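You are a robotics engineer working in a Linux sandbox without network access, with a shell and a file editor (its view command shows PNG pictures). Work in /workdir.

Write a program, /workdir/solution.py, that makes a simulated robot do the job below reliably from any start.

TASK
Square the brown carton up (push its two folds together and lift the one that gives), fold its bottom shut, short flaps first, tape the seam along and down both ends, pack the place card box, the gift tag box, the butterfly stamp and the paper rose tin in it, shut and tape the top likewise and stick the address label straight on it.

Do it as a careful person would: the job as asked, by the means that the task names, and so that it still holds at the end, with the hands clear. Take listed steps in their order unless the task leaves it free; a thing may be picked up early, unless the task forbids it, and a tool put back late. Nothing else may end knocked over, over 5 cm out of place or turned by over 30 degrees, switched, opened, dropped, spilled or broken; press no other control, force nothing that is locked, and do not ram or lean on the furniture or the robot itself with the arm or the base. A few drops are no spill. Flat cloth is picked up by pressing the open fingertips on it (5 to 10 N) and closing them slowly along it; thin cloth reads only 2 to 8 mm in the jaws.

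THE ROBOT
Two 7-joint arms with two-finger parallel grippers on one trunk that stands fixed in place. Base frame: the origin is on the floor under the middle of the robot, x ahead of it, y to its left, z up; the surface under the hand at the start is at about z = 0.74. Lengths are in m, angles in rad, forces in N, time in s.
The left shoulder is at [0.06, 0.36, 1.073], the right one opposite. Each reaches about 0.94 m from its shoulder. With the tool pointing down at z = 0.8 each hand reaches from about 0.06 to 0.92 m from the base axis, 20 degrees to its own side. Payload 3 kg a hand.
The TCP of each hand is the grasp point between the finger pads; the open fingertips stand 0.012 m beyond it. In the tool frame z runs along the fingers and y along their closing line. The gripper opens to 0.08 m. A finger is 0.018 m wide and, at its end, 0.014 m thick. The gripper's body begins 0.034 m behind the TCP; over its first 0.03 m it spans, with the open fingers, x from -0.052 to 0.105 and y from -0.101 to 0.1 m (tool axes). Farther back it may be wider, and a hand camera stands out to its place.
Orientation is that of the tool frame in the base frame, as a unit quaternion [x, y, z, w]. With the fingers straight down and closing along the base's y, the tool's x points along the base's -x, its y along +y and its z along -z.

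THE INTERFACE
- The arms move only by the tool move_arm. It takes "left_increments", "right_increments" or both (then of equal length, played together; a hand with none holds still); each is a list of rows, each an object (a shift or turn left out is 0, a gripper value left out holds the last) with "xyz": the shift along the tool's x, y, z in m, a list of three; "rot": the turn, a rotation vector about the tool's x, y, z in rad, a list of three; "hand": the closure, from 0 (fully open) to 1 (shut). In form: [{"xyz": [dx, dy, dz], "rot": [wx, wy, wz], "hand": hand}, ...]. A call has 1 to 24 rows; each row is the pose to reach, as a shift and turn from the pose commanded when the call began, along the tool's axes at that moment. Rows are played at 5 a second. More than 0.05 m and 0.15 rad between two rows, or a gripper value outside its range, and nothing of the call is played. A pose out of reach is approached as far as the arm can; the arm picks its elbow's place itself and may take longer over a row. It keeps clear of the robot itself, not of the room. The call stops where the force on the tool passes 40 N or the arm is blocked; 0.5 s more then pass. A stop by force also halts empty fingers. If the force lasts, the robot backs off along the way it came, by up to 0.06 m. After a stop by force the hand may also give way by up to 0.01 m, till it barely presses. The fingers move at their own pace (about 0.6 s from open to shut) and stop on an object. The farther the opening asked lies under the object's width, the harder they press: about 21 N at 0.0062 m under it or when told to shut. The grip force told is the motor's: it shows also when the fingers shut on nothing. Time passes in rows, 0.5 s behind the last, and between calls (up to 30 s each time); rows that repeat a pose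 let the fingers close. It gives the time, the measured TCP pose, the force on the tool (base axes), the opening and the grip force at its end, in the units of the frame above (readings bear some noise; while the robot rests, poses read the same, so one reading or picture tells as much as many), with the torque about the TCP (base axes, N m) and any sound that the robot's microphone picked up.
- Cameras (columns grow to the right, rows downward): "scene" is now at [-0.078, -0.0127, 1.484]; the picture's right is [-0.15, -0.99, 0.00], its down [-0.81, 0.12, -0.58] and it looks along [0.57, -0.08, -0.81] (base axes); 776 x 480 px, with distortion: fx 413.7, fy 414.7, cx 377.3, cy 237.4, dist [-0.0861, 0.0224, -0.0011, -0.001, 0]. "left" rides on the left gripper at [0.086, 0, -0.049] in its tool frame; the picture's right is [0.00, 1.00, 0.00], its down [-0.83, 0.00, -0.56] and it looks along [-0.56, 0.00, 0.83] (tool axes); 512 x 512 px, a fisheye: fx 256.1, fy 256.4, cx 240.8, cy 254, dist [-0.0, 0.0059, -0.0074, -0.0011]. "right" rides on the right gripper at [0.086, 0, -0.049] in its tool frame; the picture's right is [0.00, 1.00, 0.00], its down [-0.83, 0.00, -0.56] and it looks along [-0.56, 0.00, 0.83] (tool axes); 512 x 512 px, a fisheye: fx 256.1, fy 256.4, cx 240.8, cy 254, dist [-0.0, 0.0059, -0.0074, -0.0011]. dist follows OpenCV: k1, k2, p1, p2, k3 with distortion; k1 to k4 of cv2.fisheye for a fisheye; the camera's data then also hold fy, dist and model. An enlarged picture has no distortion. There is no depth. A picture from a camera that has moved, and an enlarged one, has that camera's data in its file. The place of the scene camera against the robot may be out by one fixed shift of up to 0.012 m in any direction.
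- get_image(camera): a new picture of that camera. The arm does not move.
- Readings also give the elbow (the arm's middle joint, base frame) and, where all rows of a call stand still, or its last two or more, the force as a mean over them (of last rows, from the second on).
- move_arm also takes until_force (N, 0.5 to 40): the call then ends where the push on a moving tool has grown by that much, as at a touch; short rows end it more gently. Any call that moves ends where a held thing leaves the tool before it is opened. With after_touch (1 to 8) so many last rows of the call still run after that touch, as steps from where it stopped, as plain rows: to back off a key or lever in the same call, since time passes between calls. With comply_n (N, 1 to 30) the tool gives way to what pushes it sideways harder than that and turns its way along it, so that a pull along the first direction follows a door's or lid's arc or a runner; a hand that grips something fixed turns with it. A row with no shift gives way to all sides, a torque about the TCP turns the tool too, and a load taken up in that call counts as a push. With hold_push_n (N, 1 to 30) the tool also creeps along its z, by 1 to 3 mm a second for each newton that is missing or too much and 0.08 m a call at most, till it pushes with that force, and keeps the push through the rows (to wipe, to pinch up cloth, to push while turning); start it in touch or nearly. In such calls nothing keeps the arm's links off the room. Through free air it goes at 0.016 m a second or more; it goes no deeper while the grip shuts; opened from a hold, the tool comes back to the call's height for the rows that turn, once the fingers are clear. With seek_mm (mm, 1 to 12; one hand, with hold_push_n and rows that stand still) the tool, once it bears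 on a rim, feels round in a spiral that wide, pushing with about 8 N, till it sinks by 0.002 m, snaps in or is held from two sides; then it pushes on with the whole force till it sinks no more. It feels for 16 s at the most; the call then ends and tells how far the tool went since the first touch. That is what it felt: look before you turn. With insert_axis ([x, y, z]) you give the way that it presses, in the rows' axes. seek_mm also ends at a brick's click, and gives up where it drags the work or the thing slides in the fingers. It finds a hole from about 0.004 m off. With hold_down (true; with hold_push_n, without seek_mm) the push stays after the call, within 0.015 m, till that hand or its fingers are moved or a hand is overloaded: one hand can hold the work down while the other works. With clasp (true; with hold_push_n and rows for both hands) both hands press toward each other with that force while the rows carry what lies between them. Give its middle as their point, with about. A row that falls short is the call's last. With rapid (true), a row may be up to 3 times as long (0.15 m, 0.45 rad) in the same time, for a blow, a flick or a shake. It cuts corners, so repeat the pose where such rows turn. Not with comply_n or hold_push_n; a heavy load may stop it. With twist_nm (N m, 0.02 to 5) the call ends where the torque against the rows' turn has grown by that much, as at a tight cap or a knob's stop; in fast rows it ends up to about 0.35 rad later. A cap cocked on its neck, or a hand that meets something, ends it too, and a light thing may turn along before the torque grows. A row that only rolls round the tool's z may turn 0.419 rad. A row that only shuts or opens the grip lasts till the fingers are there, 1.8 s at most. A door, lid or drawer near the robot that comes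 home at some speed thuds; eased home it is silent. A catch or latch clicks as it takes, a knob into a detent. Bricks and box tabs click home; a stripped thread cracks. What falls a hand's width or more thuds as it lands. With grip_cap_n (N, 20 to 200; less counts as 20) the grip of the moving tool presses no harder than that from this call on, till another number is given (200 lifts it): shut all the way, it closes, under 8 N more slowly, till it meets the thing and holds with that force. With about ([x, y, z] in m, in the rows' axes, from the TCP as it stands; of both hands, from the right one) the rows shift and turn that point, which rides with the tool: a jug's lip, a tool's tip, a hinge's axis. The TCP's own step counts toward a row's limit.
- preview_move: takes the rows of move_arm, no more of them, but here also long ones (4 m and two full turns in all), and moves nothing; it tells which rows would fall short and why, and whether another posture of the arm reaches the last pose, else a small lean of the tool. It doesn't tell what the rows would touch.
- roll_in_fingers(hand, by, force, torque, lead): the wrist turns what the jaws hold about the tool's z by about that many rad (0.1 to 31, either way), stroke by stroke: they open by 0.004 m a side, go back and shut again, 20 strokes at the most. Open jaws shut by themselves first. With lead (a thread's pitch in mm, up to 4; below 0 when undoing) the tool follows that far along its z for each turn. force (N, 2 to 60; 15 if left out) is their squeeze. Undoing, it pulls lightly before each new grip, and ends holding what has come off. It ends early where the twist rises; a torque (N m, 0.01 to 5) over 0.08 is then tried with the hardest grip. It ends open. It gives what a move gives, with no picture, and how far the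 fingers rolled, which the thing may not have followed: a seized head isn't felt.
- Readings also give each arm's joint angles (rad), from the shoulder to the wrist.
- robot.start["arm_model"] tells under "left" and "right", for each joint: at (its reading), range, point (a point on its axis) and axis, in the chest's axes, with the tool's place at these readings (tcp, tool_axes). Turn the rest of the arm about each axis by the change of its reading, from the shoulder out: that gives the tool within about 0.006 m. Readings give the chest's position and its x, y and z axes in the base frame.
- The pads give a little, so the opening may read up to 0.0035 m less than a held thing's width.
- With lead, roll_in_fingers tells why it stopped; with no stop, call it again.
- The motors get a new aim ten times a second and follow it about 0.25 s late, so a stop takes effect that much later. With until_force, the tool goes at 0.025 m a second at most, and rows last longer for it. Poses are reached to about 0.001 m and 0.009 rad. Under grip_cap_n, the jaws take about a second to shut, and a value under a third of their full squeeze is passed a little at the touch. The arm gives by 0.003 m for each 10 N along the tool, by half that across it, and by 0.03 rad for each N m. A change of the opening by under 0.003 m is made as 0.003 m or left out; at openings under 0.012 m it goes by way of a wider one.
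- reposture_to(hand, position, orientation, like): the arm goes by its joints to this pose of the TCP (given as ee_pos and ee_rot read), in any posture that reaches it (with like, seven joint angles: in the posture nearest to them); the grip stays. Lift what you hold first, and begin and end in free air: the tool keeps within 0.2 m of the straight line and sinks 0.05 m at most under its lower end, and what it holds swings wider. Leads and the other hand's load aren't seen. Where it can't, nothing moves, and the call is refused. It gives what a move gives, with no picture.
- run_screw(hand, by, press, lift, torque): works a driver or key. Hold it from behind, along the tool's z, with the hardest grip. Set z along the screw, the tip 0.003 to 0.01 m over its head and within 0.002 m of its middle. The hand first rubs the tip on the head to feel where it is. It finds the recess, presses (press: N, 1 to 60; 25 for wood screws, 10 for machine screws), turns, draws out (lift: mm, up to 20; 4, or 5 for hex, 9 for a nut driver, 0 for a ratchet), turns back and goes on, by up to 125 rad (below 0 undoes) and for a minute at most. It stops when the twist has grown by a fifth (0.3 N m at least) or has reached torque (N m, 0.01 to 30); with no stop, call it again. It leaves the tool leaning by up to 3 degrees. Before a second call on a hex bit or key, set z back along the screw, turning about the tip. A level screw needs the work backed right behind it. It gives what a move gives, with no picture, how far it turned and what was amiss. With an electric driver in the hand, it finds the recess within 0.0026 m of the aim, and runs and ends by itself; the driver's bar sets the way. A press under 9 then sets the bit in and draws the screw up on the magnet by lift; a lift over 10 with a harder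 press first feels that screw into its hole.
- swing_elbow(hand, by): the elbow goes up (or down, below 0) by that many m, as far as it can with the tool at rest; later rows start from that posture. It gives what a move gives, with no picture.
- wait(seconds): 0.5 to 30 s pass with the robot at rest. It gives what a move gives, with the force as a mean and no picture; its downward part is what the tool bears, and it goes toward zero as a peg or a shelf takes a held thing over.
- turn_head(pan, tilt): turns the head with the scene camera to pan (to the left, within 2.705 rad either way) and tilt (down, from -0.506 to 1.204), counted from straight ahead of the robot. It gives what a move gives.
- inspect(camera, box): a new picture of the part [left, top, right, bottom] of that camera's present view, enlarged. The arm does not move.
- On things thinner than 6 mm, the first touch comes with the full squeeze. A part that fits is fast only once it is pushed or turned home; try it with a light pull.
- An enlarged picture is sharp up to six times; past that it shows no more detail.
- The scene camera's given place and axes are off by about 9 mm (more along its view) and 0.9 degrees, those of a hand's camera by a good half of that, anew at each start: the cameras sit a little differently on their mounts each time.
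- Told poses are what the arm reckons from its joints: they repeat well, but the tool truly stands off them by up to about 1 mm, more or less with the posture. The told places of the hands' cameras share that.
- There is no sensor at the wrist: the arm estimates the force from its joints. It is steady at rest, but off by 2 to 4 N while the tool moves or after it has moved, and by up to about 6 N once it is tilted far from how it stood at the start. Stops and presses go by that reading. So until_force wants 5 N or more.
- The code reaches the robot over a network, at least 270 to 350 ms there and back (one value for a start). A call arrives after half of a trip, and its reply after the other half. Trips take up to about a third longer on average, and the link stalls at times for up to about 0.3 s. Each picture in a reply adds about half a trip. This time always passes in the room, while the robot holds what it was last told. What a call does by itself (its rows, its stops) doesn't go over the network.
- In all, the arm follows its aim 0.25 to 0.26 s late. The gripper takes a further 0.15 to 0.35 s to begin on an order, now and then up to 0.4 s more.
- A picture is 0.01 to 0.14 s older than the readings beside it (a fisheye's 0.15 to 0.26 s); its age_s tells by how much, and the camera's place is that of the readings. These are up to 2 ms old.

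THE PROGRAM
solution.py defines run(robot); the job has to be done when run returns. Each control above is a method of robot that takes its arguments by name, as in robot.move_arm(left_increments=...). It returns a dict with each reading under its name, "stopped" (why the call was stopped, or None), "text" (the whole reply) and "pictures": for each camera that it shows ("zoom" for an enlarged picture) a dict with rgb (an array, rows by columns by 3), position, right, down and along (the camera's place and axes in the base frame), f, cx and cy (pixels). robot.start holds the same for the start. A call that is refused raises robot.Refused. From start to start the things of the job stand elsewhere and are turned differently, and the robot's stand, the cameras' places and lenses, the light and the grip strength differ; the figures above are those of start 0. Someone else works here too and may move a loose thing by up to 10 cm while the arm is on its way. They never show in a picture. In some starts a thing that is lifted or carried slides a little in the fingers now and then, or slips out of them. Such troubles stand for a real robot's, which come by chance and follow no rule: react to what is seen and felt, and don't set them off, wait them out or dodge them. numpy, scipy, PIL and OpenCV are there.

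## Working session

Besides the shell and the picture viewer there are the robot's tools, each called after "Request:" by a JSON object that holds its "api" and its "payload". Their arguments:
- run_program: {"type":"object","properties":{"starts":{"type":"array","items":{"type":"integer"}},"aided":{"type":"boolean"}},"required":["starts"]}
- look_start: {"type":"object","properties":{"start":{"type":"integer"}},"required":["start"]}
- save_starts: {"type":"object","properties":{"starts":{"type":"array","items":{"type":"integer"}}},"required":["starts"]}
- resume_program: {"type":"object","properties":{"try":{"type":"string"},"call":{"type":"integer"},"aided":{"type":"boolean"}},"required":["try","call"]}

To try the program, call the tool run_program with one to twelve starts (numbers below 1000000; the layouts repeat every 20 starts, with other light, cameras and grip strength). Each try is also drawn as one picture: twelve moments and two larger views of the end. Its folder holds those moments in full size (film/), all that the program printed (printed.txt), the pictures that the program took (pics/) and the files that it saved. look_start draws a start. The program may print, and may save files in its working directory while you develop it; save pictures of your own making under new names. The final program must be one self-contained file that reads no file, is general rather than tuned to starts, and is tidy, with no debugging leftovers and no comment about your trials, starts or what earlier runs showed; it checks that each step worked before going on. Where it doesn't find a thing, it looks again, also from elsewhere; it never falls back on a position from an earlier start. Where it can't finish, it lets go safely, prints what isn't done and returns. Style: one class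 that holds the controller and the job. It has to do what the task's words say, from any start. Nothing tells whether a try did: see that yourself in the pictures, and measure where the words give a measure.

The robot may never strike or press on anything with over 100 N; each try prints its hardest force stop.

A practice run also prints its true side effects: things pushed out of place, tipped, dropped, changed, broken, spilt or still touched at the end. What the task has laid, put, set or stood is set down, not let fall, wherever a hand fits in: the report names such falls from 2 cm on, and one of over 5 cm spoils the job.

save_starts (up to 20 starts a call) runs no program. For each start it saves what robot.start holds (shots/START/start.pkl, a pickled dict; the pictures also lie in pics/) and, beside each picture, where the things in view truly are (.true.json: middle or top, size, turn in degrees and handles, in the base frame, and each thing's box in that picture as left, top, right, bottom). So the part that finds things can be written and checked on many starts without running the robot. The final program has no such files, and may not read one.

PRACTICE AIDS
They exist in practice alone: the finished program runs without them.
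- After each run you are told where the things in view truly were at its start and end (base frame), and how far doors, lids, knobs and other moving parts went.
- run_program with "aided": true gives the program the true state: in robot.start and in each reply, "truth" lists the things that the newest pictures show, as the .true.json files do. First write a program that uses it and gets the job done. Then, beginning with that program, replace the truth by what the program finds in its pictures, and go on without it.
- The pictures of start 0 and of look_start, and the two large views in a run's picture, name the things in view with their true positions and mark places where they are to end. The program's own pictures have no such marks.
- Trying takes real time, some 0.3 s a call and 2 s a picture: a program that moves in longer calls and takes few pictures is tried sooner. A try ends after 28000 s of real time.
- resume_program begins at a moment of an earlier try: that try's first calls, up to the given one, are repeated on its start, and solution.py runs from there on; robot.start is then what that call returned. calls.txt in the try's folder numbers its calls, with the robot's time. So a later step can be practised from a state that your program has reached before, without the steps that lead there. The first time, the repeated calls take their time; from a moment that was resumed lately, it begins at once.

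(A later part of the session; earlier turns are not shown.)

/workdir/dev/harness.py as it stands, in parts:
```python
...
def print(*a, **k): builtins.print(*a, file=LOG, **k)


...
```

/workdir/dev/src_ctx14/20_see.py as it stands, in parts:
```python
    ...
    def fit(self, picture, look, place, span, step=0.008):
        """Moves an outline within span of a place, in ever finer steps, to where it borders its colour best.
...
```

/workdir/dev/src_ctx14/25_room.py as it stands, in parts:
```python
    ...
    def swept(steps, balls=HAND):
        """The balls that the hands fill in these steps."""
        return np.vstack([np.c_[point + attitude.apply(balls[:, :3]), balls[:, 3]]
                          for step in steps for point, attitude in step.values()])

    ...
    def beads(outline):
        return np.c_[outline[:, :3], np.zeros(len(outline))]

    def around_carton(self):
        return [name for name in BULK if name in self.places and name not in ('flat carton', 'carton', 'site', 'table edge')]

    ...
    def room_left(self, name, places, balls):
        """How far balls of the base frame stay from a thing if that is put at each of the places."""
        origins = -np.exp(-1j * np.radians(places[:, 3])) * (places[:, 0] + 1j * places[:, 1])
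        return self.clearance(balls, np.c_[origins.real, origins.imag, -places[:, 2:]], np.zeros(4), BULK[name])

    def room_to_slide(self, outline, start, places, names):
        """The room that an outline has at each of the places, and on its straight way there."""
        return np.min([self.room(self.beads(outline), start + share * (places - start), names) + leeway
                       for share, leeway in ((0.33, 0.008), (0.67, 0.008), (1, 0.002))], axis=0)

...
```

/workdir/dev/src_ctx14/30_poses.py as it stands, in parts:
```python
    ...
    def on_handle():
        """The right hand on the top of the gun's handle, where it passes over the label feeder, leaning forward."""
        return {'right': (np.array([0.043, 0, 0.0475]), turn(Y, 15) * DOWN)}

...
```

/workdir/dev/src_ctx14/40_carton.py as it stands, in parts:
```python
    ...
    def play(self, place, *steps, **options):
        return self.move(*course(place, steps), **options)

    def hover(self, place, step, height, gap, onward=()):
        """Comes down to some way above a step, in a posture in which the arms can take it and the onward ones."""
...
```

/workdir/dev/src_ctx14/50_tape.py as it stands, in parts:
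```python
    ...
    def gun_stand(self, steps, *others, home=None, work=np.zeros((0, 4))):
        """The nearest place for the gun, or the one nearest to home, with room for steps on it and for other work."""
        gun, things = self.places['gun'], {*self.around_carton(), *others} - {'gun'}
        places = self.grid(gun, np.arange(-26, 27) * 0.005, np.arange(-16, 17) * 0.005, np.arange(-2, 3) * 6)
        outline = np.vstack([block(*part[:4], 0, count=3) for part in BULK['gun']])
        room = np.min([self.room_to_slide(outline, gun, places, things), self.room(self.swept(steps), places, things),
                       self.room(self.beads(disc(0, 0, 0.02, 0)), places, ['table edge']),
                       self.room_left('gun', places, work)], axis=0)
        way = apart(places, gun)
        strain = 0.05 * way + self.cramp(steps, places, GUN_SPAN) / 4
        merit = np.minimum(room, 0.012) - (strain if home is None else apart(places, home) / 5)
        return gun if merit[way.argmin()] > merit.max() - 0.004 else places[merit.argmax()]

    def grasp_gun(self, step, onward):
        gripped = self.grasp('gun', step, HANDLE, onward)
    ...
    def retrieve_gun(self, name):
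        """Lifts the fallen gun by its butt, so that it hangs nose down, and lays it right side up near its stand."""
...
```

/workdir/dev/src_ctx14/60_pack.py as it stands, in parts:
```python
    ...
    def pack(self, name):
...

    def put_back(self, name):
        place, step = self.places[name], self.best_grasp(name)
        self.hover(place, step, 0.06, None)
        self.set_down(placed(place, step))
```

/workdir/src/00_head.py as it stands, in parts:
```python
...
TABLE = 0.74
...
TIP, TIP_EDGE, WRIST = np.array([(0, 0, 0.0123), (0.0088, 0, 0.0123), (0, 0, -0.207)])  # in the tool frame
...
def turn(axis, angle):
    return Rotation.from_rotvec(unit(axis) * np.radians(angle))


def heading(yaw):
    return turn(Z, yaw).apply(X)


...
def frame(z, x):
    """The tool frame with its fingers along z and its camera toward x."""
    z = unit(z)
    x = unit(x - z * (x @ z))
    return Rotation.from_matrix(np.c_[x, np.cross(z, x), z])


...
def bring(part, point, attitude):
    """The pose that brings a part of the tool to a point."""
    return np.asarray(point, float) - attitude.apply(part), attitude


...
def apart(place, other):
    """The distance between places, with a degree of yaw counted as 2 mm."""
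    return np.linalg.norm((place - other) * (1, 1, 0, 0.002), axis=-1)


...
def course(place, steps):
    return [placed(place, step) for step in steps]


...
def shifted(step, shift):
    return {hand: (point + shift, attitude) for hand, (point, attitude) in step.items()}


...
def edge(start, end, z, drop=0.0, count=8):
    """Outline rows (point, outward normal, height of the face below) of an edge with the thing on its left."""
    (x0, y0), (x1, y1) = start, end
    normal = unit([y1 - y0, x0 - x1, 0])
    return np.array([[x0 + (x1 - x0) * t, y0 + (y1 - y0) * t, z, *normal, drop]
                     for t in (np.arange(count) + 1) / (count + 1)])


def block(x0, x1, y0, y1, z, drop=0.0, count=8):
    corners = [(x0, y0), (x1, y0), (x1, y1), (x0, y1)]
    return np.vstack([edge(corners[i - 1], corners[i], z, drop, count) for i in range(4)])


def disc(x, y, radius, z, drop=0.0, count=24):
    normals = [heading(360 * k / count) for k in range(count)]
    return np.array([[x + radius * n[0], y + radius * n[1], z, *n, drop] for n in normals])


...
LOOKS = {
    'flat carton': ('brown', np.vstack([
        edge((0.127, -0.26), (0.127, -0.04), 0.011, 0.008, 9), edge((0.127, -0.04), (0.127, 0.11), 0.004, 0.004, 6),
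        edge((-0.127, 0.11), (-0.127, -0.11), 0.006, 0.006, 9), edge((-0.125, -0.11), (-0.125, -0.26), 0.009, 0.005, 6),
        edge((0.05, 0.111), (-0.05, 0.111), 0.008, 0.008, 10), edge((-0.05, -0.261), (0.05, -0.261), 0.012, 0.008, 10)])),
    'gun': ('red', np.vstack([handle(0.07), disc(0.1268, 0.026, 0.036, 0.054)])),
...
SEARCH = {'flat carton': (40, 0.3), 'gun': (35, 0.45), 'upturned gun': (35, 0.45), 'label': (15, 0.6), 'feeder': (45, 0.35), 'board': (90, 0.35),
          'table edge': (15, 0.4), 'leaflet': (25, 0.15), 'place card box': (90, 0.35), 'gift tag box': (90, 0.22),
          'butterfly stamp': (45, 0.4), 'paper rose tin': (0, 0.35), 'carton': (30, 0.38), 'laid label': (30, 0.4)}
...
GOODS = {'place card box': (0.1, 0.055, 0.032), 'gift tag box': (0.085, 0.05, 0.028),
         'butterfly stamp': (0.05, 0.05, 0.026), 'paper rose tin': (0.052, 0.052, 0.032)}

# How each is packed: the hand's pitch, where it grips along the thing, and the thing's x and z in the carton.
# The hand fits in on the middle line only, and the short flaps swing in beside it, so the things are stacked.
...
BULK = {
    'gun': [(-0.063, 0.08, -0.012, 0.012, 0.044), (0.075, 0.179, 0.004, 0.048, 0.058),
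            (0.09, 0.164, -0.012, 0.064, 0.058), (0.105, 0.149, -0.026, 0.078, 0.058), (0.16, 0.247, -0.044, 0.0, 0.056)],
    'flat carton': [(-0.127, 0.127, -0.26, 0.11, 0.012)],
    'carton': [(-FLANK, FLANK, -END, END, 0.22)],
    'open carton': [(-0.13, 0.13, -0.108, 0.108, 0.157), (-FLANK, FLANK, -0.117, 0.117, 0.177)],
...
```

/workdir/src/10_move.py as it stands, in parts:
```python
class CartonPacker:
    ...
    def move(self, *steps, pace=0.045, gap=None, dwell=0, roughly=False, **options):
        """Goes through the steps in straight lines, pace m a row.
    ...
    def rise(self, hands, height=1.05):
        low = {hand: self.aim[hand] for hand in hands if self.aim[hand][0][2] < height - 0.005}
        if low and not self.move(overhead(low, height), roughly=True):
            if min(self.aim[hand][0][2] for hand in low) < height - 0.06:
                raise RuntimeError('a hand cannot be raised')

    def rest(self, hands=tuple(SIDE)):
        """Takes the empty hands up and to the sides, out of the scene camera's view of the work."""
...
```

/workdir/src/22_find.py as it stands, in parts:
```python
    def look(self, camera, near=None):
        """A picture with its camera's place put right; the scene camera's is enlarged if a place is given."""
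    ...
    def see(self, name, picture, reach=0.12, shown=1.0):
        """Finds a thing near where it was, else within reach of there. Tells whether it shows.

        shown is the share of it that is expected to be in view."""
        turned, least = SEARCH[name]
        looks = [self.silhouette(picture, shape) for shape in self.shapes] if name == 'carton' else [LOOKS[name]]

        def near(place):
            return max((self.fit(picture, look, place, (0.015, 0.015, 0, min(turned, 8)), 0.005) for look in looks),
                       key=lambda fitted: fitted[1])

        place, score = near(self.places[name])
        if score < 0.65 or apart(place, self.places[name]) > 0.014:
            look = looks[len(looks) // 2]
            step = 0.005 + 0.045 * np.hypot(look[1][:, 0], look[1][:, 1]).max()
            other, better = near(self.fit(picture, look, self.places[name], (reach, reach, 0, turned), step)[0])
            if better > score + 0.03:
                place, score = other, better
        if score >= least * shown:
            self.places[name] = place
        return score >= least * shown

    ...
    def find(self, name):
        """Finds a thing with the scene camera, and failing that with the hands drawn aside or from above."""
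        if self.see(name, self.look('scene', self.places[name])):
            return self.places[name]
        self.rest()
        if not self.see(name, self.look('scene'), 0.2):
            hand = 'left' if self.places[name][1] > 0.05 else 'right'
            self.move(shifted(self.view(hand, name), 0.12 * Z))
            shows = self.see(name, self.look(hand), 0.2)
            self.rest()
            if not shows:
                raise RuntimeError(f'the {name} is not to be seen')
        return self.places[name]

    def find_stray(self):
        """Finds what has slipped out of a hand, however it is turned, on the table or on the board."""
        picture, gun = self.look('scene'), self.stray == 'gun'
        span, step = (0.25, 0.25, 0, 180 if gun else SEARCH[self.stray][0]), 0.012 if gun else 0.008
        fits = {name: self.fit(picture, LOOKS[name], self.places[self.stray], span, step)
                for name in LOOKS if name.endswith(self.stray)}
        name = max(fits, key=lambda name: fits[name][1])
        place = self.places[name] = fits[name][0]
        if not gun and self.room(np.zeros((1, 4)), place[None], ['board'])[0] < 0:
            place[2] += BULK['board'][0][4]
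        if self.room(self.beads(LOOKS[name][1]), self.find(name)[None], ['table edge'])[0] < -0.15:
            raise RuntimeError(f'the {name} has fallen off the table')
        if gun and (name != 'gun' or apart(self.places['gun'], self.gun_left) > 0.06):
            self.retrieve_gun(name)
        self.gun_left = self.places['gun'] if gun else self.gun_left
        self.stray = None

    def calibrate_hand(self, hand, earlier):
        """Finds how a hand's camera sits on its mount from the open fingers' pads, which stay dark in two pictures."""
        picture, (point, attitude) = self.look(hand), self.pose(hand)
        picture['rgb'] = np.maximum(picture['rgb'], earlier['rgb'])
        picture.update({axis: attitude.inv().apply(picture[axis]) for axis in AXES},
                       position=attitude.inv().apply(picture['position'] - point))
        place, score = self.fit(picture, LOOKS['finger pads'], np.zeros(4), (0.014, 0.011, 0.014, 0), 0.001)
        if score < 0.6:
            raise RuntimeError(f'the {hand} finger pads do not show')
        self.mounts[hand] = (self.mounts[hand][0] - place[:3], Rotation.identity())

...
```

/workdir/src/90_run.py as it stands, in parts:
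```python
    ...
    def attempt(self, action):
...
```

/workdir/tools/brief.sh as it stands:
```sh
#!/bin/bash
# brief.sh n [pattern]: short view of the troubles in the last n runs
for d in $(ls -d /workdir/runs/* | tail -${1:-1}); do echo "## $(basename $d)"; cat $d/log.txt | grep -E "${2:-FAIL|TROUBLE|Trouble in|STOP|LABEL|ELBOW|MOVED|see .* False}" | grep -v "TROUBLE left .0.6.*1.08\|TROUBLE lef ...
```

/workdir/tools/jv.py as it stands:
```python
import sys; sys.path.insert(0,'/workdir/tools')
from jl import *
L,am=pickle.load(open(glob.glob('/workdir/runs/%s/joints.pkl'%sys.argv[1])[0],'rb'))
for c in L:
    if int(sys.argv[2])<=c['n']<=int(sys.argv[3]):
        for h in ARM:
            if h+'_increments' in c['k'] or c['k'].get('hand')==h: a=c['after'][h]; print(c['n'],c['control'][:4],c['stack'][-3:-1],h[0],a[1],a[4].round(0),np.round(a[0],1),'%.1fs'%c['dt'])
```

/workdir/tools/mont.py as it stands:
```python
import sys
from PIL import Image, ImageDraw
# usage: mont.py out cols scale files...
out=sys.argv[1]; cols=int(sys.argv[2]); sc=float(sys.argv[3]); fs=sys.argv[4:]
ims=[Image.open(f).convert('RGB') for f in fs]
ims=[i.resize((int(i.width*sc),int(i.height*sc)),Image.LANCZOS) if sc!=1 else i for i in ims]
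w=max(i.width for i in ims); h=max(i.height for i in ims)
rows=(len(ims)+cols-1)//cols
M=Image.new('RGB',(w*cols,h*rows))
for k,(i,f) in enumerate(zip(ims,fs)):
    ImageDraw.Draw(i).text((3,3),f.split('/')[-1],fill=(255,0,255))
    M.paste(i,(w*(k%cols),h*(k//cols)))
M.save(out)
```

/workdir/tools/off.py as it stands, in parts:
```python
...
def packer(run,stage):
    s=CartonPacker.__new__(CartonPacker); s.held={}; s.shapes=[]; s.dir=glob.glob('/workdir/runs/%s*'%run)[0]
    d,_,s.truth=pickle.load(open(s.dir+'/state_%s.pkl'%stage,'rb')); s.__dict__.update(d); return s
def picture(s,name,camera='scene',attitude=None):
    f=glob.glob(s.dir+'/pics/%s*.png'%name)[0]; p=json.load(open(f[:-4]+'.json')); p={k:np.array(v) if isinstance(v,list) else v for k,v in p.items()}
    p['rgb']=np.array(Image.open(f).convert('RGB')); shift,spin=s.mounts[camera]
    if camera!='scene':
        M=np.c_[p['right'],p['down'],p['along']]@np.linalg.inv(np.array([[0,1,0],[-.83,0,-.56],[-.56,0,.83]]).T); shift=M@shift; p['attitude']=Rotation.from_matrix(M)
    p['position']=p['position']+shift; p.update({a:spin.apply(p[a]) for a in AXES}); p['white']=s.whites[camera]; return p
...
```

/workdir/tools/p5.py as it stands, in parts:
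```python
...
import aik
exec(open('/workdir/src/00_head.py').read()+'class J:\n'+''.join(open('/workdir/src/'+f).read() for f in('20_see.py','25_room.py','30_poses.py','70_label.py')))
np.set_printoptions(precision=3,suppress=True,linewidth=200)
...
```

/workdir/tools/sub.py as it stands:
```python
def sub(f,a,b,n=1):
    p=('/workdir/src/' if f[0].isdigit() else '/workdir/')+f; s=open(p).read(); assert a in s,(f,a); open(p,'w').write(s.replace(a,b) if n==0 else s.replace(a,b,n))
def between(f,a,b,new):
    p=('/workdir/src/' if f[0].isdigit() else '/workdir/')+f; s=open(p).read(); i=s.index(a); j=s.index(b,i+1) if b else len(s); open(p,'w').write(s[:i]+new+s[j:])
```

```bash
cd /workdir; tools/brief.sh 10 "FAIL|TROUBLE|Trouble|STOP.*[^l] \[|LABEL|ELBOW|MOVED|Not done" 14
```

```text
## 093_start120
LABEL off [3. 0. 2.] yaw 1.0 [0.844, 0.845]
## 093_start121
 #414 STOP stopped in row 5 (left hand): the held thing left the tool [attempt, turn_on, move]
LABEL off [-0. -3. 2.] yaw 0.0 [0.845, 0.845]
## 093_start122
LABEL off [ 3. -1. 2.] yaw 1.0 [0.845, 0.845]
## 093_start123
 #501 STOP stopped in row 1 (right hand): the force on the tool passed its limit at 40 N (the readings are from after the stop); th [lay_label, peel_label, grip, move]
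TROUBLE at call 501 t 1085 [lay_label:1465, peel_label:1442, grip:358, move:342]
TROUBLE right [ 0.545 -0.553 0.842] [1.9 0.6 3.1] [-1.82 1.02 1.11 2.39 -1.01 0.29 -2.19]
Trouble: stopped in row 1 (right hand): the force on the tool passed its limit at 40 N (the readings are from after the stop) 
 #512 STOP stopped in row 7 (right hand): the held thing left the tool [lay_label, peel_label, play, move]
LABEL off [-6. 0. 2.] yaw 0.0 [0.845, 0.845]
## 093_start124
 #109 STOP stopped in row 6 (right hand): the held thing left the tool [stroke, take_gun, shift, move]
TROUBLE at call 109 t 260 [tape_half:1361, stroke:1329, take_gun:1245, shift:355, move:334, check_loads:352]
TROUBLE left [0.541 0.124 0.936] [-0.8 0.9 7. ] [-1.06 1.14 1.49 2.23 -0.92 0.95 -0.9 ]
TROUBLE right [ 0.548 -0.303 0.817] [-2. 0.4 -1. ] [-1.4 1.16 1.23 2.51 -2.27 0.8 -1.75]
Trouble: the gun slipped out of the right hand.
 #521 STOP stopped in row 4 (right hand): the held thing left the tool [lay_label, peel_label, play, move]
LABEL off [ 3. -0. 2.] yaw 0.0 [0.844, 0.845]
## 093_start125
 #110 STOP stopped in row 1 (left hand): the force on the tool passed its limit at 40 N (the readings are from after the stop); the [take_gun, slide_gun, shift, move]
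TROUBLE at call 110 t 270 [tape_half:1361, stroke:1329, take_gun:1242, slide_gun:1222, shift:355, move:342]
TROUBLE left [0.46 0.122 0.937] [-1.2 -3.2 10.7] [-1.2 1.1 1.56 2.48 -0.96 0.86 -0.79]
TROUBLE right [ 0.477 -0.181 0.797] [1. 0.6 1.9] [-0.7 0.73 1.02 2.3 -0.79 0.89 0.64]
Trouble: stopped in row 1 (left hand): the force on the tool passed its limit at 40 N (the readings are from after the stop) 
 #293 STOP stopped in row 7 (left hand): the force on the tool changed by as much as was asked [grasp, play, move]
 #297 MOVED place card box [-18.2 23.7 -1. ] err place -0.0 0.0 -0.3 [pack, grasp]
LABEL off [5. 1. 2.] yaw 0.0 [0.844, 0.845]
## 093_start126
 #292 STOP stopped in row 5 (left hand): the held thing left the tool [approach, hover, rise, move]
TROUBLE at call 292 t 638 [pack:1409, approach:944, hover:933, rise:458, move:334, check_loads:352]
TROUBLE left [0.733 0.405 1.006] [ 2. 0.8 -0.9] [-0.88 0.8 1.21 1.67 -1.21 1.39 -1.19]
Trouble: the gift tag box slipped out of the left hand.
 #338 STOP stopped in row 5 (left hand): the held thing left the tool [approach, hover, rise, move]
TROUBLE at call 338 t 726 [pack:1409, approach:944, hover:933, rise:458, move:334, check_loads:352]
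TROUBLE left [0.702 0.273 0.997] [ 2.6 -0.8 0. ] [-0.66 0.79 1.1 1.53 -0.67 1.45 0.26]
TROUBLE right [ 0.599 -0.4 1.08 ] [-1.3 -0.5 0.3] [-1.59 0.56 1.7 2.05 -0.59 1.24 0.35]
Trouble: the paper rose tin slipped out of the left hand.
TROUBLE at call 399 t 824 [pack:1405]
TROUBLE left [0.73 0.335 0.814] [ 0.9 -1. -0.6] [-0.64 1.1 0.95 1.47 -0.92 1.25 0.24]
Trouble: the paper rose tin could not be gripped.
TROUBLE at call 458 t 924 [pack:1405]
TROUBLE left [0.728 0.324 0.813] [ 3.4 -0.2 -0.2] [-0.62 1.09 0.93 1.48 -0.9 1.23 0.25]
## 093_start132
LABEL off [ 9. -3. 2.] yaw 0.0 [0.845, 0.845]
## 093_start135
LABEL off [-1. -3. 2.] yaw 0.0 [0.845, 0.845]
## 093_start136
 #230 STOP stopped in row 5 (right hand): the force on the tool changed by as much as was asked [tape_half, put_gun_down, play, move]
LABEL off [ 4. -3. 2.] yaw 1.0 [0.845, 0.845]
```

```bash
cd /workdir; for d in runs/*; do [ -f $d/log.txt ] || continue; n=$(grep -c "^== .* pack" $d/log.txt); s=$(grep "Trouble: the .* slipped" $d/log.txt | sed 's/Trouble: the //; s/ slipped.*//' | tr '\n' ','); [ -n "$s" ] && echo "$(basename $d) packs=$n $s $(grep -B4 'Trouble: the .* slipped' $d/log.txt | grep -E 'TROUBLE at' | sed 's/.*\[//; s/:[0-9]*//g; s/[\x27 ]//g; s/,move,check_loads\]//' | tr '\n' ' ') $(grep -c FAILED $d/log.txt)"; done | cut -c1-200; echo; grep -l "^== 11" runs/0[6-9]*/log.txt | wc -l
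```

```text
079_start21 packs=4 butterfly stamp, <lambda>,pack,approach,hover,rise  0
079_start24 packs=4 gun, <lambda>,tape_half,stroke,take_gun  1
079_start30 packs=0 gun, <lambda>,tape_half,stroke,take_gun  1
080_start31 packs=4 gun, <lambda>,tape_half,stroke,take_gun,shift  0
080_start33 packs=4 gun, <lambda>,tape_half,stroke,roll  1
080_start35 packs=4 butterfly stamp, <lambda>,pack,approach,hover,rise  0
081_start42 packs=0 gun, <lambda>,tape_half,stroke,take_gun  1
083_start99 packs=4 gun, <lambda>,tape_half,stroke,take_gun  0
091_start100 packs=4 gun, <lambda>,tape_half,stroke,take_gun  1
091_start104 packs=4 paper rose tin, <lambda>,pack,approach,hover,rise  0
092_start110 packs=4 gun, <lambda>,tape_half,stroke,take_gun  0
093_start124 packs=4 gun, <lambda>,tape_half,stroke,take_gun,shift  0
093_start126 packs=3 gift tag box,paper rose tin, <lambda>,pack,approach,hover,rise <lambda>,pack,approach,hover,rise  1

60
```

```bash
cd /workdir; ls runs/093_start126/pics | awk -F_ '$1>=338 && $1<=352' | grep png; sed -n '/#338/,$p' runs/093_start126/log.txt | cut -c1-150 | head -14
```

```text
340_scene.png
346_scene.png
347_zoom.png
349_left.png
352_left.png
  #338 INHAND paper rose tin [-41.  68. 221.] tilt 91 gap 0.0000 hover
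  #338 STOP stopped in row 5 (left hand): the held thing left the tool; the commanded pose is now the measured one ['approach', 'hover', 'rise', 'move
TROUBLE at call 338 t 726 ['<lambda>:1508', 'pack:1409', 'approach:944', 'hover:933', 'rise:458', 'move:334', 'check_loads:352']
TROUBLE left [0.702 0.273 0.997] [ 2.6 -0.8  0. ] [-0.66  0.79  1.1   1.53 -0.67  1.45  0.26]
TROUBLE right [ 0.599 -0.4    1.08 ] [-1.3 -0.5  0.3] [-1.59  0.56  1.7   2.05 -0.59  1.24  0.35]
Trouble: the paper rose tin slipped out of the left hand.
TROUBLE at call 399 t 824 ['<lambda>:1508', 'pack:1405']
TROUBLE left [0.73  0.335 0.814] [ 0.9 -1.  -0.6] [-0.64  1.1   0.95  1.47 -0.92  1.25  0.24]
TROUBLE right [ 0.6  -0.4   1.08] [-0.8  0.3  0.3] [-1.59  0.55  1.7   2.04 -0.59  1.24  0.35]
Trouble: the paper rose tin could not be gripped.
TROUBLE at call 458 t 924 ['<lambda>:1508', 'pack:1405']
TROUBLE left [0.728 0.324 0.813] [ 3.4 -0.2 -0.2] [-0.62  1.09  0.93  1.48 -0.9   1.23  0.25]
TROUBLE right [ 0.6  -0.4   1.08] [-1.2  0.1 -0.8] [-1.58  0.54  1.69  2.04 -0.57  1.24  0.35]
Trouble: the paper rose tin could not be gripped.
```

```bash
cd /workdir; python3 tools/mont.py /tmp/m.png 3 0.8 runs/093_start126/pics/347_zoom.png runs/093_start126/pics/349_left.png runs/093_start126/pics/352_left.png; for r in 079_start21 080_start35 091_start104 093_start126; do grep -B1 "STOP.*left the tool.*rise" runs/$r/log.txt | grep INHAND; done
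```

```text
  #306 INHAND butterfly stamp [-75.  -2. 157.] tilt 0 gap 0.0057 hover
  #327 INHAND butterfly stamp [-85.  -8. 152.] tilt 0 gap 0.0000 hover
  #341 INHAND paper rose tin [ 29. -46. 292.] tilt 9 gap 0.0391 hover
  #292 INHAND gift tag box [-105.   -2.  222.] tilt 0 gap 0.0000 hover
  #338 INHAND paper rose tin [-41.  68. 221.] tilt 91 gap 0.0000 hover
```

View /tmp/m.png

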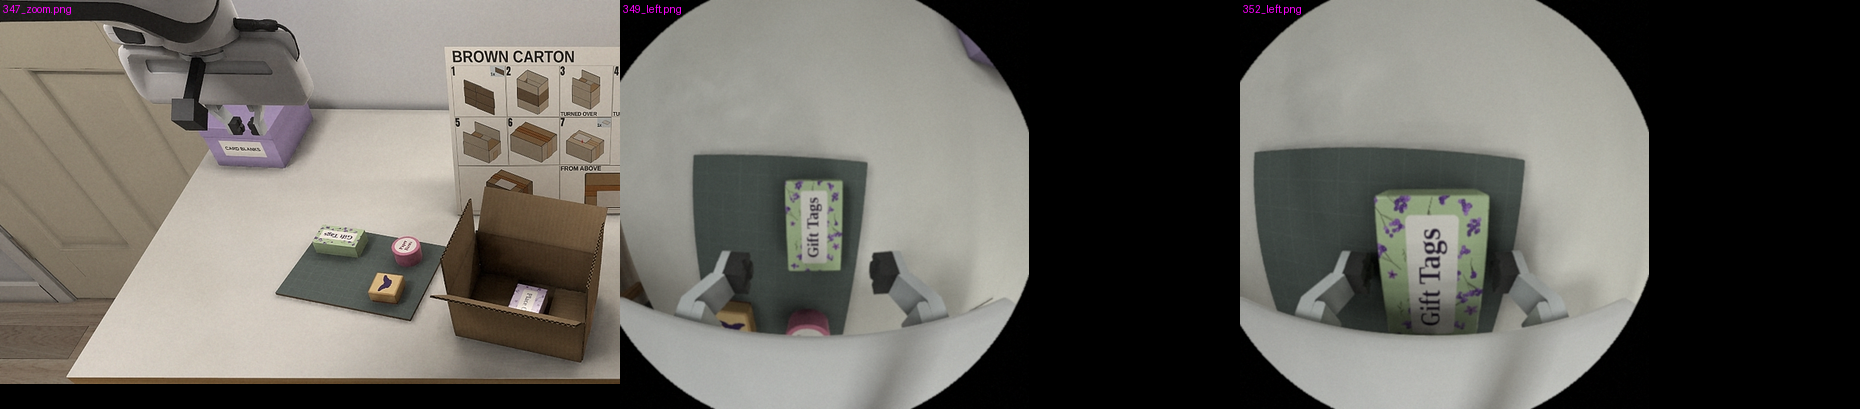

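```bash
cd /workdir; ls runs/093_start126/pics | awk -F_ '$1>=395 && $1<=430' | grep png | tr '\n' ' '; python3 tools/mont.py /tmp/m.png 3 0.8 $(ls runs/093_start126/pics/*.png | awk -F/ '{split($4,a,"_"); if (a[1]>=395 && a[1]<=430) print}' | head -6)
```

```text
395_zoom.png 397_left.png 400_left.png 406_left.png 409_left.png 415_left.png 418_left.png 425_left.png 428_left.png 
```

View /tmp/m.png

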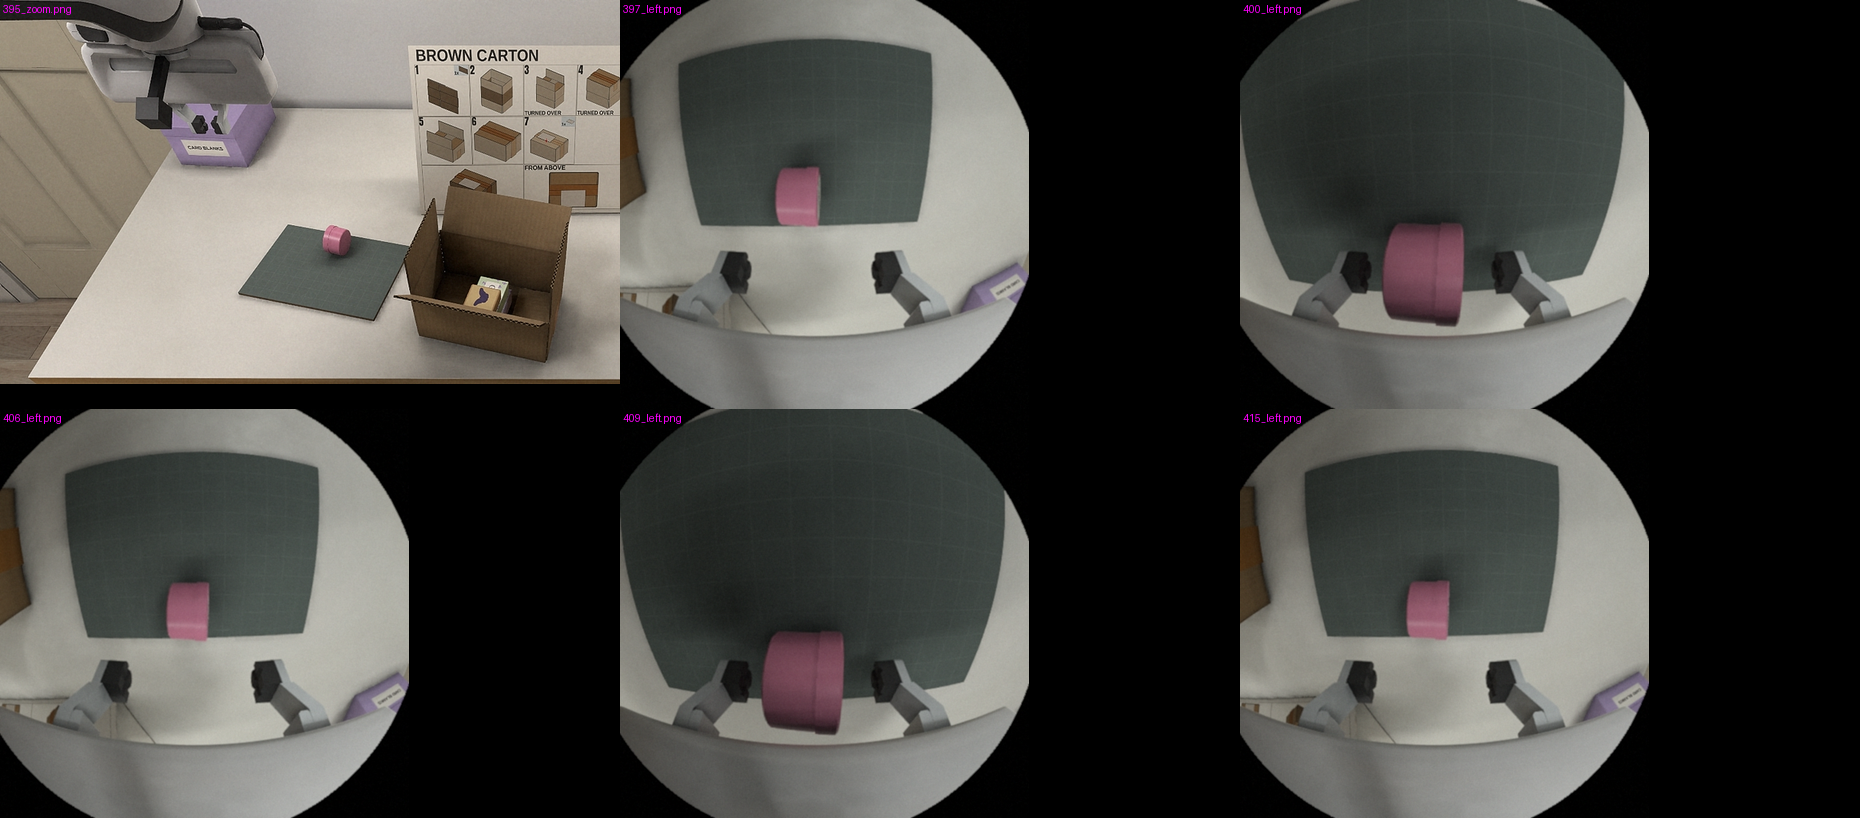

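```bash
cd /workdir; python3 tools/jv.py 093_start125 96 113; python3 tools/jv.py 093_start123 494 503;  python3 tools/jv.py 093_start123 507 513; grep "== [345]" runs/093_start125/log.txt; ls runs/093_start125/pics | awk -F_ '$1>=96 && $1<=114' | grep png | tr '\n' ' ';  ls runs/093_start123/pics | awk -F_ '$1>=494 && $1<=515' | grep png | tr '\n' ' '
```

```text
96 move ['approach', 'hover'] l [0.458 0.119 1.029] [-1. -1.  3.] [-1.3  1.1  1.8  2.4 -0.8  1.1 -0.8] 4.4s
98 move ['hold_shut', 'play'] l [0.458 0.119 0.979] [-1. -1.  3.] [-1.2  1.1  1.7  2.5 -0.9  1.  -0.8] 2.6s
99 move ['hold_shut', 'play'] l [0.459 0.119 0.933] [-1. -1. 19.] [-1.2  1.1  1.6  2.5 -1.   0.9 -0.8] 3.3s
101 repo ['hover', 'prepare'] r [ 0.46  -0.199  1.084] [-0.  0.  0.] [-1.4  0.6  2.   2.2 -0.4  1.5  0.6] 3.2s
102 move ['grasp', 'hover'] r [ 0.458 -0.198  0.877] [-1.  1.  0.] [-1.   0.6  1.3  2.4 -0.6  1.   0.6] 2.4s
104 move ['grasp', 'play'] r [ 0.467 -0.197  0.825] [1. 0. 1.] [-0.8  0.6  1.1  2.4 -0.7  0.9  0.7] 1.9s
105 move ['grasp', 'play'] r [ 0.457 -0.199  0.787] [0. 0. 0.] [-0.7  0.7  1.   2.4 -0.8  0.8  0.8] 2.5s
107 move ['grasp', 'grip'] r [ 0.456 -0.199  0.787] [ 1. -1.  1.] [-0.7  0.7  1.   2.4 -0.8  0.8  0.8] 2.9s
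108 move ['slide_gun', 'play'] r [ 0.477 -0.182  0.788] [ -3. -12.   6.] [-0.7  0.8  1.   2.3 -0.8  0.9  0.7] 1.9s
109 move ['slide_gun', 'grip'] r [ 0.478 -0.181  0.786] [  1. -10.  -2.] [-0.7  0.8  1.   2.3 -0.8  0.9  0.6] 1.9s
110 move ['slide_gun', 'shift'] r [ 0.477 -0.181  0.797] [1. 1. 2.] [-0.7  0.7  1.   2.3 -0.8  0.9  0.6] 1.2s
112 move ['let_go', 'shift'] r [ 0.477 -0.181  0.817] [2. 1. 0.] [-0.7  0.7  1.1  2.3 -0.7  0.9  0.6] 2.5s
113 move ['release_flaps', 'shift'] l [0.46  0.123 0.994] [-0.  0.  2.] [-1.3  1.1  1.7  2.5 -0.8  1.  -0.8] 2.1s
496 repo ['hover', 'prepare'] r [ 0.532 -0.565  1.05 ] [-1. -1.  0.] [-2.2  1.   1.7  2.4 -0.7  0.8 -2.2] 6.5s
497 move ['peel_label', 'hover'] r [ 0.531 -0.565  0.871] [ 0. -2. -0.] [-1.9  1.   1.2  2.4 -1.   0.4 -2.2] 2.1s
499 move ['peel_label', 'play'] r [ 0.542 -0.555  0.821] [-1. -1. -0.] [-1.8  1.   1.   2.4 -1.   0.3 -2.2] 3.0s
500 move ['peel_label', 'play'] r [ 0.543 -0.554  0.839] [-1. -2. -1.] [-1.8  1.   1.1  2.4 -1.   0.3 -2.2] 2.1s
501 move ['peel_label', 'grip'] r [ 0.545 -0.553  0.842] [2. 1. 3.] [-1.8  1.   1.1  2.4 -1.   0.3 -2.2] 1.7s
503 move ['let_go', 'shift'] l [0.599 0.4   1.1  ] [-0. -1.  0.] [-1.6  0.6  1.7  2.  -0.6  1.3  0.3] 2.3s
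507 move ['let_go', 'rest'] l [0.599 0.4   1.081] [-1. -1.  0.] [-1.6  0.6  1.7  2.  -0.6  1.2  0.4] 1.1s
507 move ['let_go', 'rest'] r [ 0.6  -0.4   1.08] [-2. -2. -1.] [-1.6  0.6  1.7  2.  -0.6  1.2  0.4] 1.1s
508 repo ['hover', 'prepare'] r [ 0.529 -0.566  1.05 ] [-1. -2.  0.] [-2.2  1.   1.8  2.4 -0.7  0.8 -2.2] 4.6s
509 move ['peel_label', 'hover'] r [ 0.529 -0.566  0.871] [-0. -1.  0.] [-1.9  1.   1.2  2.4 -1.   0.4 -2.2] 2.1s
511 move ['peel_label', 'play'] r [ 0.54  -0.557  0.821] [-1. -1. -1.] [-1.8  1.   1.1  2.4 -1.   0.3 -2.2] 3.0s
512 move ['peel_label', 'play'] r [ 0.54  -0.557  0.839] [ 1. -1. -1.] [-1.8  1.   1.1  2.4 -1.   0.3 -2.2] 2.5s
513 move ['play', 'move'] r [ 0.54  -0.557  0.839] [ 0. -1.  0.] [-1.8  1.   1.1  2.4 -1.   0.3 -2.2] 1.0s
== 3 stand it bottom up: call 69 t 180 [  0.44   0.05   0.74 -15.  ] rw90 carton 3.0 -1.0 0.0
== 4 fold the bottom shut: call 90 t 230 [  0.44   0.05   0.74 -15.  ] bbf45 btf1 fbf45 lbf91 rbf89 rw87 carton -0.5 -1.0 0.0
== 5 tape the bottom: call 246 t 568 [  0.438   0.052   0.74  -14.748] bbf90 fbf90 lbf90 rbf90 rw87 carton -1.0 1.9 0.3
105_zoom.png 498_zoom.png 501_zoom.png 504_right.png 507_right.png 
```

```bash
cd /workdir; cat > /tmp/e.py <<'E'
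exec(open('/workdir/tools/sub.py').read())
sub('00_head.py',"""# How each is packed:""","""LOOKS.update({f'tipped {name}': (LOOKS[name][0], block(-a / 2, a / 2, -c / 2, c / 2, 0.94 * b, 0.9 * b))
              for name, (a, b, c) in GOODS.items()})
SEARCH.update({f'tipped {name}': (90, 0.22) for name in GOODS})

# How each is packed:""")
sub('50_tape.py',"""        room = np.min([self.room_to_slide(outline, gun, places, things), self.room(self.swept(steps), places, things),
                       self.room(self.beads(disc(0, 0, 0.02, 0)), places, ['table edge']),
                       self.room_left('gun', places, work)], axis=0)
        way = apart(places, gun)
""","""        way = apart(places, gun)
        room = np.min([self.room_to_slide(outline, gun, places, things), self.room(self.swept(steps), places, things),
                       self.room(self.swept([self.on_handle()]), places, things) + (way == 0),
                       self.room(self.beads(disc(0, 0, 0.02, 0)), places, ['table edge']),
                       self.room_left('gun', places, work)], axis=0)
""")
E
python3 /tmp/e.py; cat > /tmp/t.py <<'E'
exec(open('/workdir/tools/off.py').read())
s=packer('093_start126',10)
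for pic,cam in (('394_scene','scene'),('395_zoom','scene'),('397_left','left')):
    try: p=picture(s,pic,cam)
    except Exception as e: print(pic,e); continue
    for n in ('paper rose tin','tipped paper rose tin'):
        t=time.time(); print(pic,n,*s.fit(p,LOOKS[n],(0.72,0.3,0.746,0),(0.05,0.05,0,SEARCH[n][0]),0.006),'%.1f'%(time.time()-t))
# upright things must not be taken as tipped
for run in ('093_start126','093_start120','093_start121','093_start123','093_start125','093_start132','092_start113','092_start117'):
    s=packer(run,1); p=picture(s,sorted(glob.glob(s.dir+'/pics/*left.png'))[3].split('/')[-1][:-4],'left'); q=picture(s,sorted(glob.glob(s.dir+'/pics/*scene.png'))[2].split('/')[-1][:-4])
    print(run,*[np.round([s.fit(x,LOOKS[n],s.places[g],(0.03,0.03,0,SEARCH[n][0]),0.006)[1] for x in (p,q) for n in (g,'tipped '+g)],2) for g in GOODS])
E
python3 /tmp/t.py
```

```text
394_scene paper rose tin [0.731 0.345 0.746 0.   ] 0.6843167137034051 0.0
394_scene tipped paper rose tin [ 0.73   0.338  0.746 -2.236] 0.5429387300165931 0.1
395_zoom paper rose tin [0.728 0.344 0.746 0.   ] 0.43584800414997144 0.0
395_zoom tipped paper rose tin [ 0.73   0.337  0.746 -1.491] 0.5351547906108205 0.1
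397_left paper rose tin [0.722 0.337 0.746 0.   ] 0.522037180629397 0.0
397_left tipped paper rose tin [  0.708   0.339   0.746 -16.399] 0.7137533649808281 0.1
093_start126 [0.97 0.51 0.82 0.55] [0.45 0.3  0.45 0.43] [0.85 0.44 0.72 0.53] [0.89 0.38 0.66 0.52]
093_start120 [0.94 0.51 0.89 0.52] [0.44 0.24 0.4  0.37] [0.83 0.39 0.72 0.48] [0.88 0.39 0.7  0.56]
093_start121 [0.84 0.47 0.82 0.68] [0.39 0.23 0.23 0.23] [0.77 0.42 0.69 0.7 ] [0.89 0.45 0.66 0.5 ]
093_start123 [1.   0.48 0.82 0.55] [0.58 0.29 0.5  0.44] [0.83 0.49 0.67 0.51] [0.94 0.47 0.59 0.52]
093_start125 [0.8  0.42 0.78 0.62] [0.55 0.28 0.55 0.46] [0.83 0.49 0.73 0.55] [0.92 0.35 0.71 0.64]
093_start132 [0.95 0.48 0.91 0.48] [0.34 0.21 0.52 0.42] [0.78 0.46 0.74 0.56] [0.96 0.37 0.71 0.51]
092_start113 [0.92 0.49 0.81 0.44] [0.43 0.25 0.38 0.23] [0.72 0.41 0.64 0.66] [0.94 0.49 0.75 0.56]
092_start117 [0.93 0.39 0.87 0.42] [0.44 0.26 0.49 0.32] [0.8  0.29 0.74 0.62] [1.   0.37 0.7  0.57]
```

```bash
cd /workdir; cat > /tmp/e.py <<'E'
exec(open('/workdir/tools/sub.py').read())
between('22_find.py',"    def find_stray(self):","    def calibrate_hand",'''    def lie(self, picture, reach, step):
        """Finds the stray thing within reach, on the table or on the board. Returns the look that fits how it lies."""
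        fits = {name: self.fit(picture, LOOKS[name], self.places[self.stray], (reach, reach, 0, SEARCH[name][0] or 0), step)
                for name in LOOKS if name.endswith(self.stray)}
        name = max(fits, key=lambda name: fits[name][1])
        place = self.places[name] = self.places[self.stray] = fits[name][0]
        place[2] = TABLE + BULK['board'][0][4] * (self.room(np.zeros((1, 4)), place[None], ['board'])[0] < 0)
        return name

    def find_stray(self):
        """Finds what has slipped out of a hand and puts it right, so that it can be gripped again."""
        name = self.lie(self.look('scene'), 0.25, 0.012 if self.stray == 'gun' else 0.008)
        if self.room(self.beads(LOOKS[name][1]), self.find(name)[None], ['table edge'])[0] < -0.15:
            raise RuntimeError(f'the {name} has fallen off the table')
        if self.stray != 'gun':
            self.lay_flat(name)
        elif name != 'gun' or apart(self.places['gun'], self.gun_left) > 0.06:
            self.retrieve_gun(name)
        else:
            self.gun_left = self.places['gun']
        self.stray = None

''')
sub('22_find.py',"(reach, reach, 0, SEARCH[name][0] or 0), step)\n                for name in LOOKS if name.endswith(self.stray)}",
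 "(reach, reach, 0, turned), step)\n                for name, (turned, _) in SEARCH.items() if name.endswith(self.stray)}")
sub('22_find.py',"fits = {name: self.fit(picture, LOOKS[name], self.places[self.stray], (reach, reach, 0, turned), step)",
 "fits = {name: self.fit(picture, LOOKS[name], self.places[self.stray],\n                               (reach, reach, 0, 180 if self.stray == 'gun' else turned), step)")
sub('50_tape.py',"""                self.rest()
                return self.find('gun')
""","""                self.rest()
                self.gun_left = self.find('gun')
                return
""")
sub('60_pack.py',"    def put_back(self, name):",'''    def topple(self, name):
        """Pushes a thing that stands on its edge over onto its face, toward the side that has more room."""
        length, height, width = GOODS[self.stray]
        ways = self.places[name] + [(0, 0, 0, 0), (0, 0, 0, 180)]
        others = {*self.around_carton(), 'carton', 'table edge'} - {self.stray, 'board'}
        place = ways[self.room(self.beads(block(-length / 2, length / 2, width / 2, width / 2 + height, 0)), ways, others).argmax()]
        tips = [(0, width / 2 - 0.014, 0) + turn(X, -angle).apply((0, -width - spare, height - 0.012))
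                for angle, spare in ((0, 0.012), (0, 0), (15, 0), (30, 0), (45, 0), (55, 0))]
        arc = [{'left': bring(TIP, tip, frame(-Z, -np.sign(heading(place[3])[0]) * X))} for tip in tips]
        self.hover(place, arc[0], 0.04, 0, course(place, arc))
        self.play(place, *arc, pace=0.004, until_force=10)
        self.rise(['left'])

    def lay_flat(self, name):
        """Looks from above at a thing that has fallen, and topples it if it has landed on its edge."""
        for _ in range(4):
            view = self.view('left', name)
            self.move(shifted(view, 0.12 * Z), view, gap=0.08)
            name = self.lie(self.look('left'), 0.07, 0.006)
            if name == self.stray:
                return
            self.topple(name)
        raise RuntimeError(f'the {self.stray} does not lie flat')

    def put_back(self, name):''')
E
python3 /tmp/e.py; grep -n "left the tool\|slipped" runs/093_start126/calls.txt | head; sed -n '383,396p' runs/093_start126/calls.txt | cut -c1-110; grep "^== " runs/093_start126/log.txt | tail -3 | cut -c1-80
```

```text
383 799.3 s move_arm
384 799.6 s get_image
385 801.0 s move_arm
386 803.5 s move_arm
387 803.8 s get_image
388 806.0 s move_arm
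389 808.0 s move_arm
390 809.7 s move_arm
391 811.9 s move_arm
392 814.1 s move_arm
393 814.5 s get_image
394 815.9 s move_arm
395 818.3 s move_arm
396 818.7 s get_image
== 8 pack the place card box: call 284 t 623 [  0.565   0.045   0.74  -15.   ] b
== 9 pack the gift tag box: call 315 t 683 [  0.565   0.045   0.74  -15.   ] bbf
== 10 pack the butterfly stamp: call 330 t 711 [  0.565   0.045   0.74  -15.   ]
```

```bash
cd /workdir; sed -n '336,341p' runs/093_start126/calls.txt; cat > dev/x32.py <<'E'

def EXTRA(s):
    n = 'paper rose tin'; s.stray = n; s.places[n] = np.array([0.702, 0.273, TABLE, 0]); s.rest()
    s.attempt(lambda: s.pack(n)); print(s.truth[n])
E
python3 tools/build.py 10 10 -r 093_start126 -x dev/x32.py -v topple,S
```

```text
336 721.8 s move_arm
337 723.7 s move_arm
338 725.7 s move_arm
339 726.0 s get_image
340 727.7 s move_arm
341 729.6 s move_arm
resume 093_start126 call 330
```

Request:
{"api": "resume_program", "payload": {"try": "093_start126", "call": 339, "aided": true}}

```text
start 126: the program ran to its end; ended at 841 s after 59 calls; force stops 0; side effects: none; picture: runs/094_start126/film.png
truly, at the start (base frame, m): brown carton middle [0.59, 0.062, 0.742], turned -88.0 degrees; place card box middle [0.641, 0.423, 0.762], turned -14.0 degrees; brown carton inside top [0.545, 0.06, 0.818], turned -88.0 degrees; gift tag box middle [0.733, 0.404, 0.76], turned -14.0 degrees; butterfly stamp middle [0.61, 0.295, 0.759], turned -9.0 degrees; paper rose tin middle [0.701, 0.273, 0.762], turned -14.0 degrees; address label middle [0.587, -0.504, 0.815], turned -124.0 degrees; order board middle [0.672, 0.352, 0.743], turned -14.0 degrees; brown carton back wall middle [0.594, -0.088, 0.751], turned to 178.0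 degrees (shut 90.0, open 0.0); brown carton back top flap middle [0.683, -0.086, 0.751], turned to 0.0 degrees (shut 90.0, open 0.0); brown carton back bottom flap middle [0.505, -0.091, 0.751], turned to 0.0 degrees (shut 90.0, open 0.0); brown carton front top flap middle [0.679, 0.064, 0.742], turned to 0.0 degrees (shut 90.0, open 0.0); brown carton left wall middle [0.589, 0.097, 0.748], turned to 2.0 degrees (shut 90.0, open 0.0); brown carton left bottom flap middle [0.504, 0.094, 0.748], turned to 0.0 degrees (shut 90.0, open 0.0); red parcel tape gun middle [0.623, -0.334, 0.769], turned -1.0 degrees; brown carton left top flap middle [0.674, 0.099, 0.748], turned to 0.0 degrees (shut 90.0, open 0.0)
truly, at the end (base frame, m): brown carton middle [0.49, 0.059, 0.792], turned 75.0 degrees; place card box middle [0.553, 0.047, 0.76], turned 75.0 degrees; gift tag box middle [0.551, 0.048, 0.79], turned 75.0 degrees; butterfly stamp middle [0.526, 0.055, 0.817], turned -15.0 degrees; paper rose tin middle [0.583, 0.04, 0.82], turned -24.0 degrees; address label middle [0.587, -0.504, 0.815], turned -124.0 degrees; brown carton back top flap middle [0.667, 0.019, 0.87], turned to -45.0 degrees (shut 90.0, open 0.0); brown carton right top flap middle [0.593, 0.15, 0.877], turned to 1.4 degrees (shut 90.0, open 0.0); brown carton left top flap middle [0.537, -0.065, 0.877], turned to 1.4 degrees (shut 90.0, open 0.0); brown carton front top flap middle [0.465, 0.065, 0.871], turned to -43.9 degrees (shut 90.0, open 0.0); brown carton back wall middle [0.64, 0.026, 0.792], turned to 92.4 degrees (shut 90.0, open 0.0); brown carton right wall middle [0.594, 0.15, 0.792], turned to 87.6 degrees (shut 90.0, open 0.0); brown carton left wall middle [0.537, -0.066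, 0.792], turned to 87.6 degrees (shut 90.0, open 0.0); brown carton back bottom flap middle [0.603, 0.035, 0.742], turned to 90.1 degrees (shut 90.0, open 0.0); brown carton front bottom flap middle [0.527, 0.049, 0.742], turned to 90.2 degrees (shut 90.0, open 0.0); brown carton right bottom flap middle [0.585, 0.113, 0.746], turned to 89.9 degrees (shut 90.0, open 0.0)
truly, parts that move: brown carton back wall turns from 90 (shut) to 0 (open) degrees: 178 at the start, 45.3 to 178 on the way, 92.4 at the end; brown carton back top flap turns from 90 (shut) to 0 (open) degrees: 0 at the start, -88.5 to 1.3 on the way, -45 at the end; brown carton back bottom flap turns from 90 (shut) to 0 (open) degrees: 0 at the start, 0 to 90.3 on the way, 90.1 at the end; brown carton front top flap turns from 90 (shut) to 0 (open) degrees: 0 at the start, -86.7 to 1.1 on the way, -43.9 at the end; brown carton left wall turns from 90 (shut) to 0 (open) degrees: 2 at the start, 2 to 134.7 on the way, 87.6 at the end; brown carton left bottom flap turns from 90 (shut) to 0 (open) degrees: 0 at the start, 0 to 166.5 on the way, 89.9 at the end; brown carton left top flap turns from 90 (shut) to 0 (open) degrees: 0 at the start, 0 to 2.5 on the way, 1.4 at the end; brown carton front bottom flap turns from 90 (shut) to 0 (open) degrees: 0 at the start, 0 to 90.3 on the way, 90.2 at the end
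```

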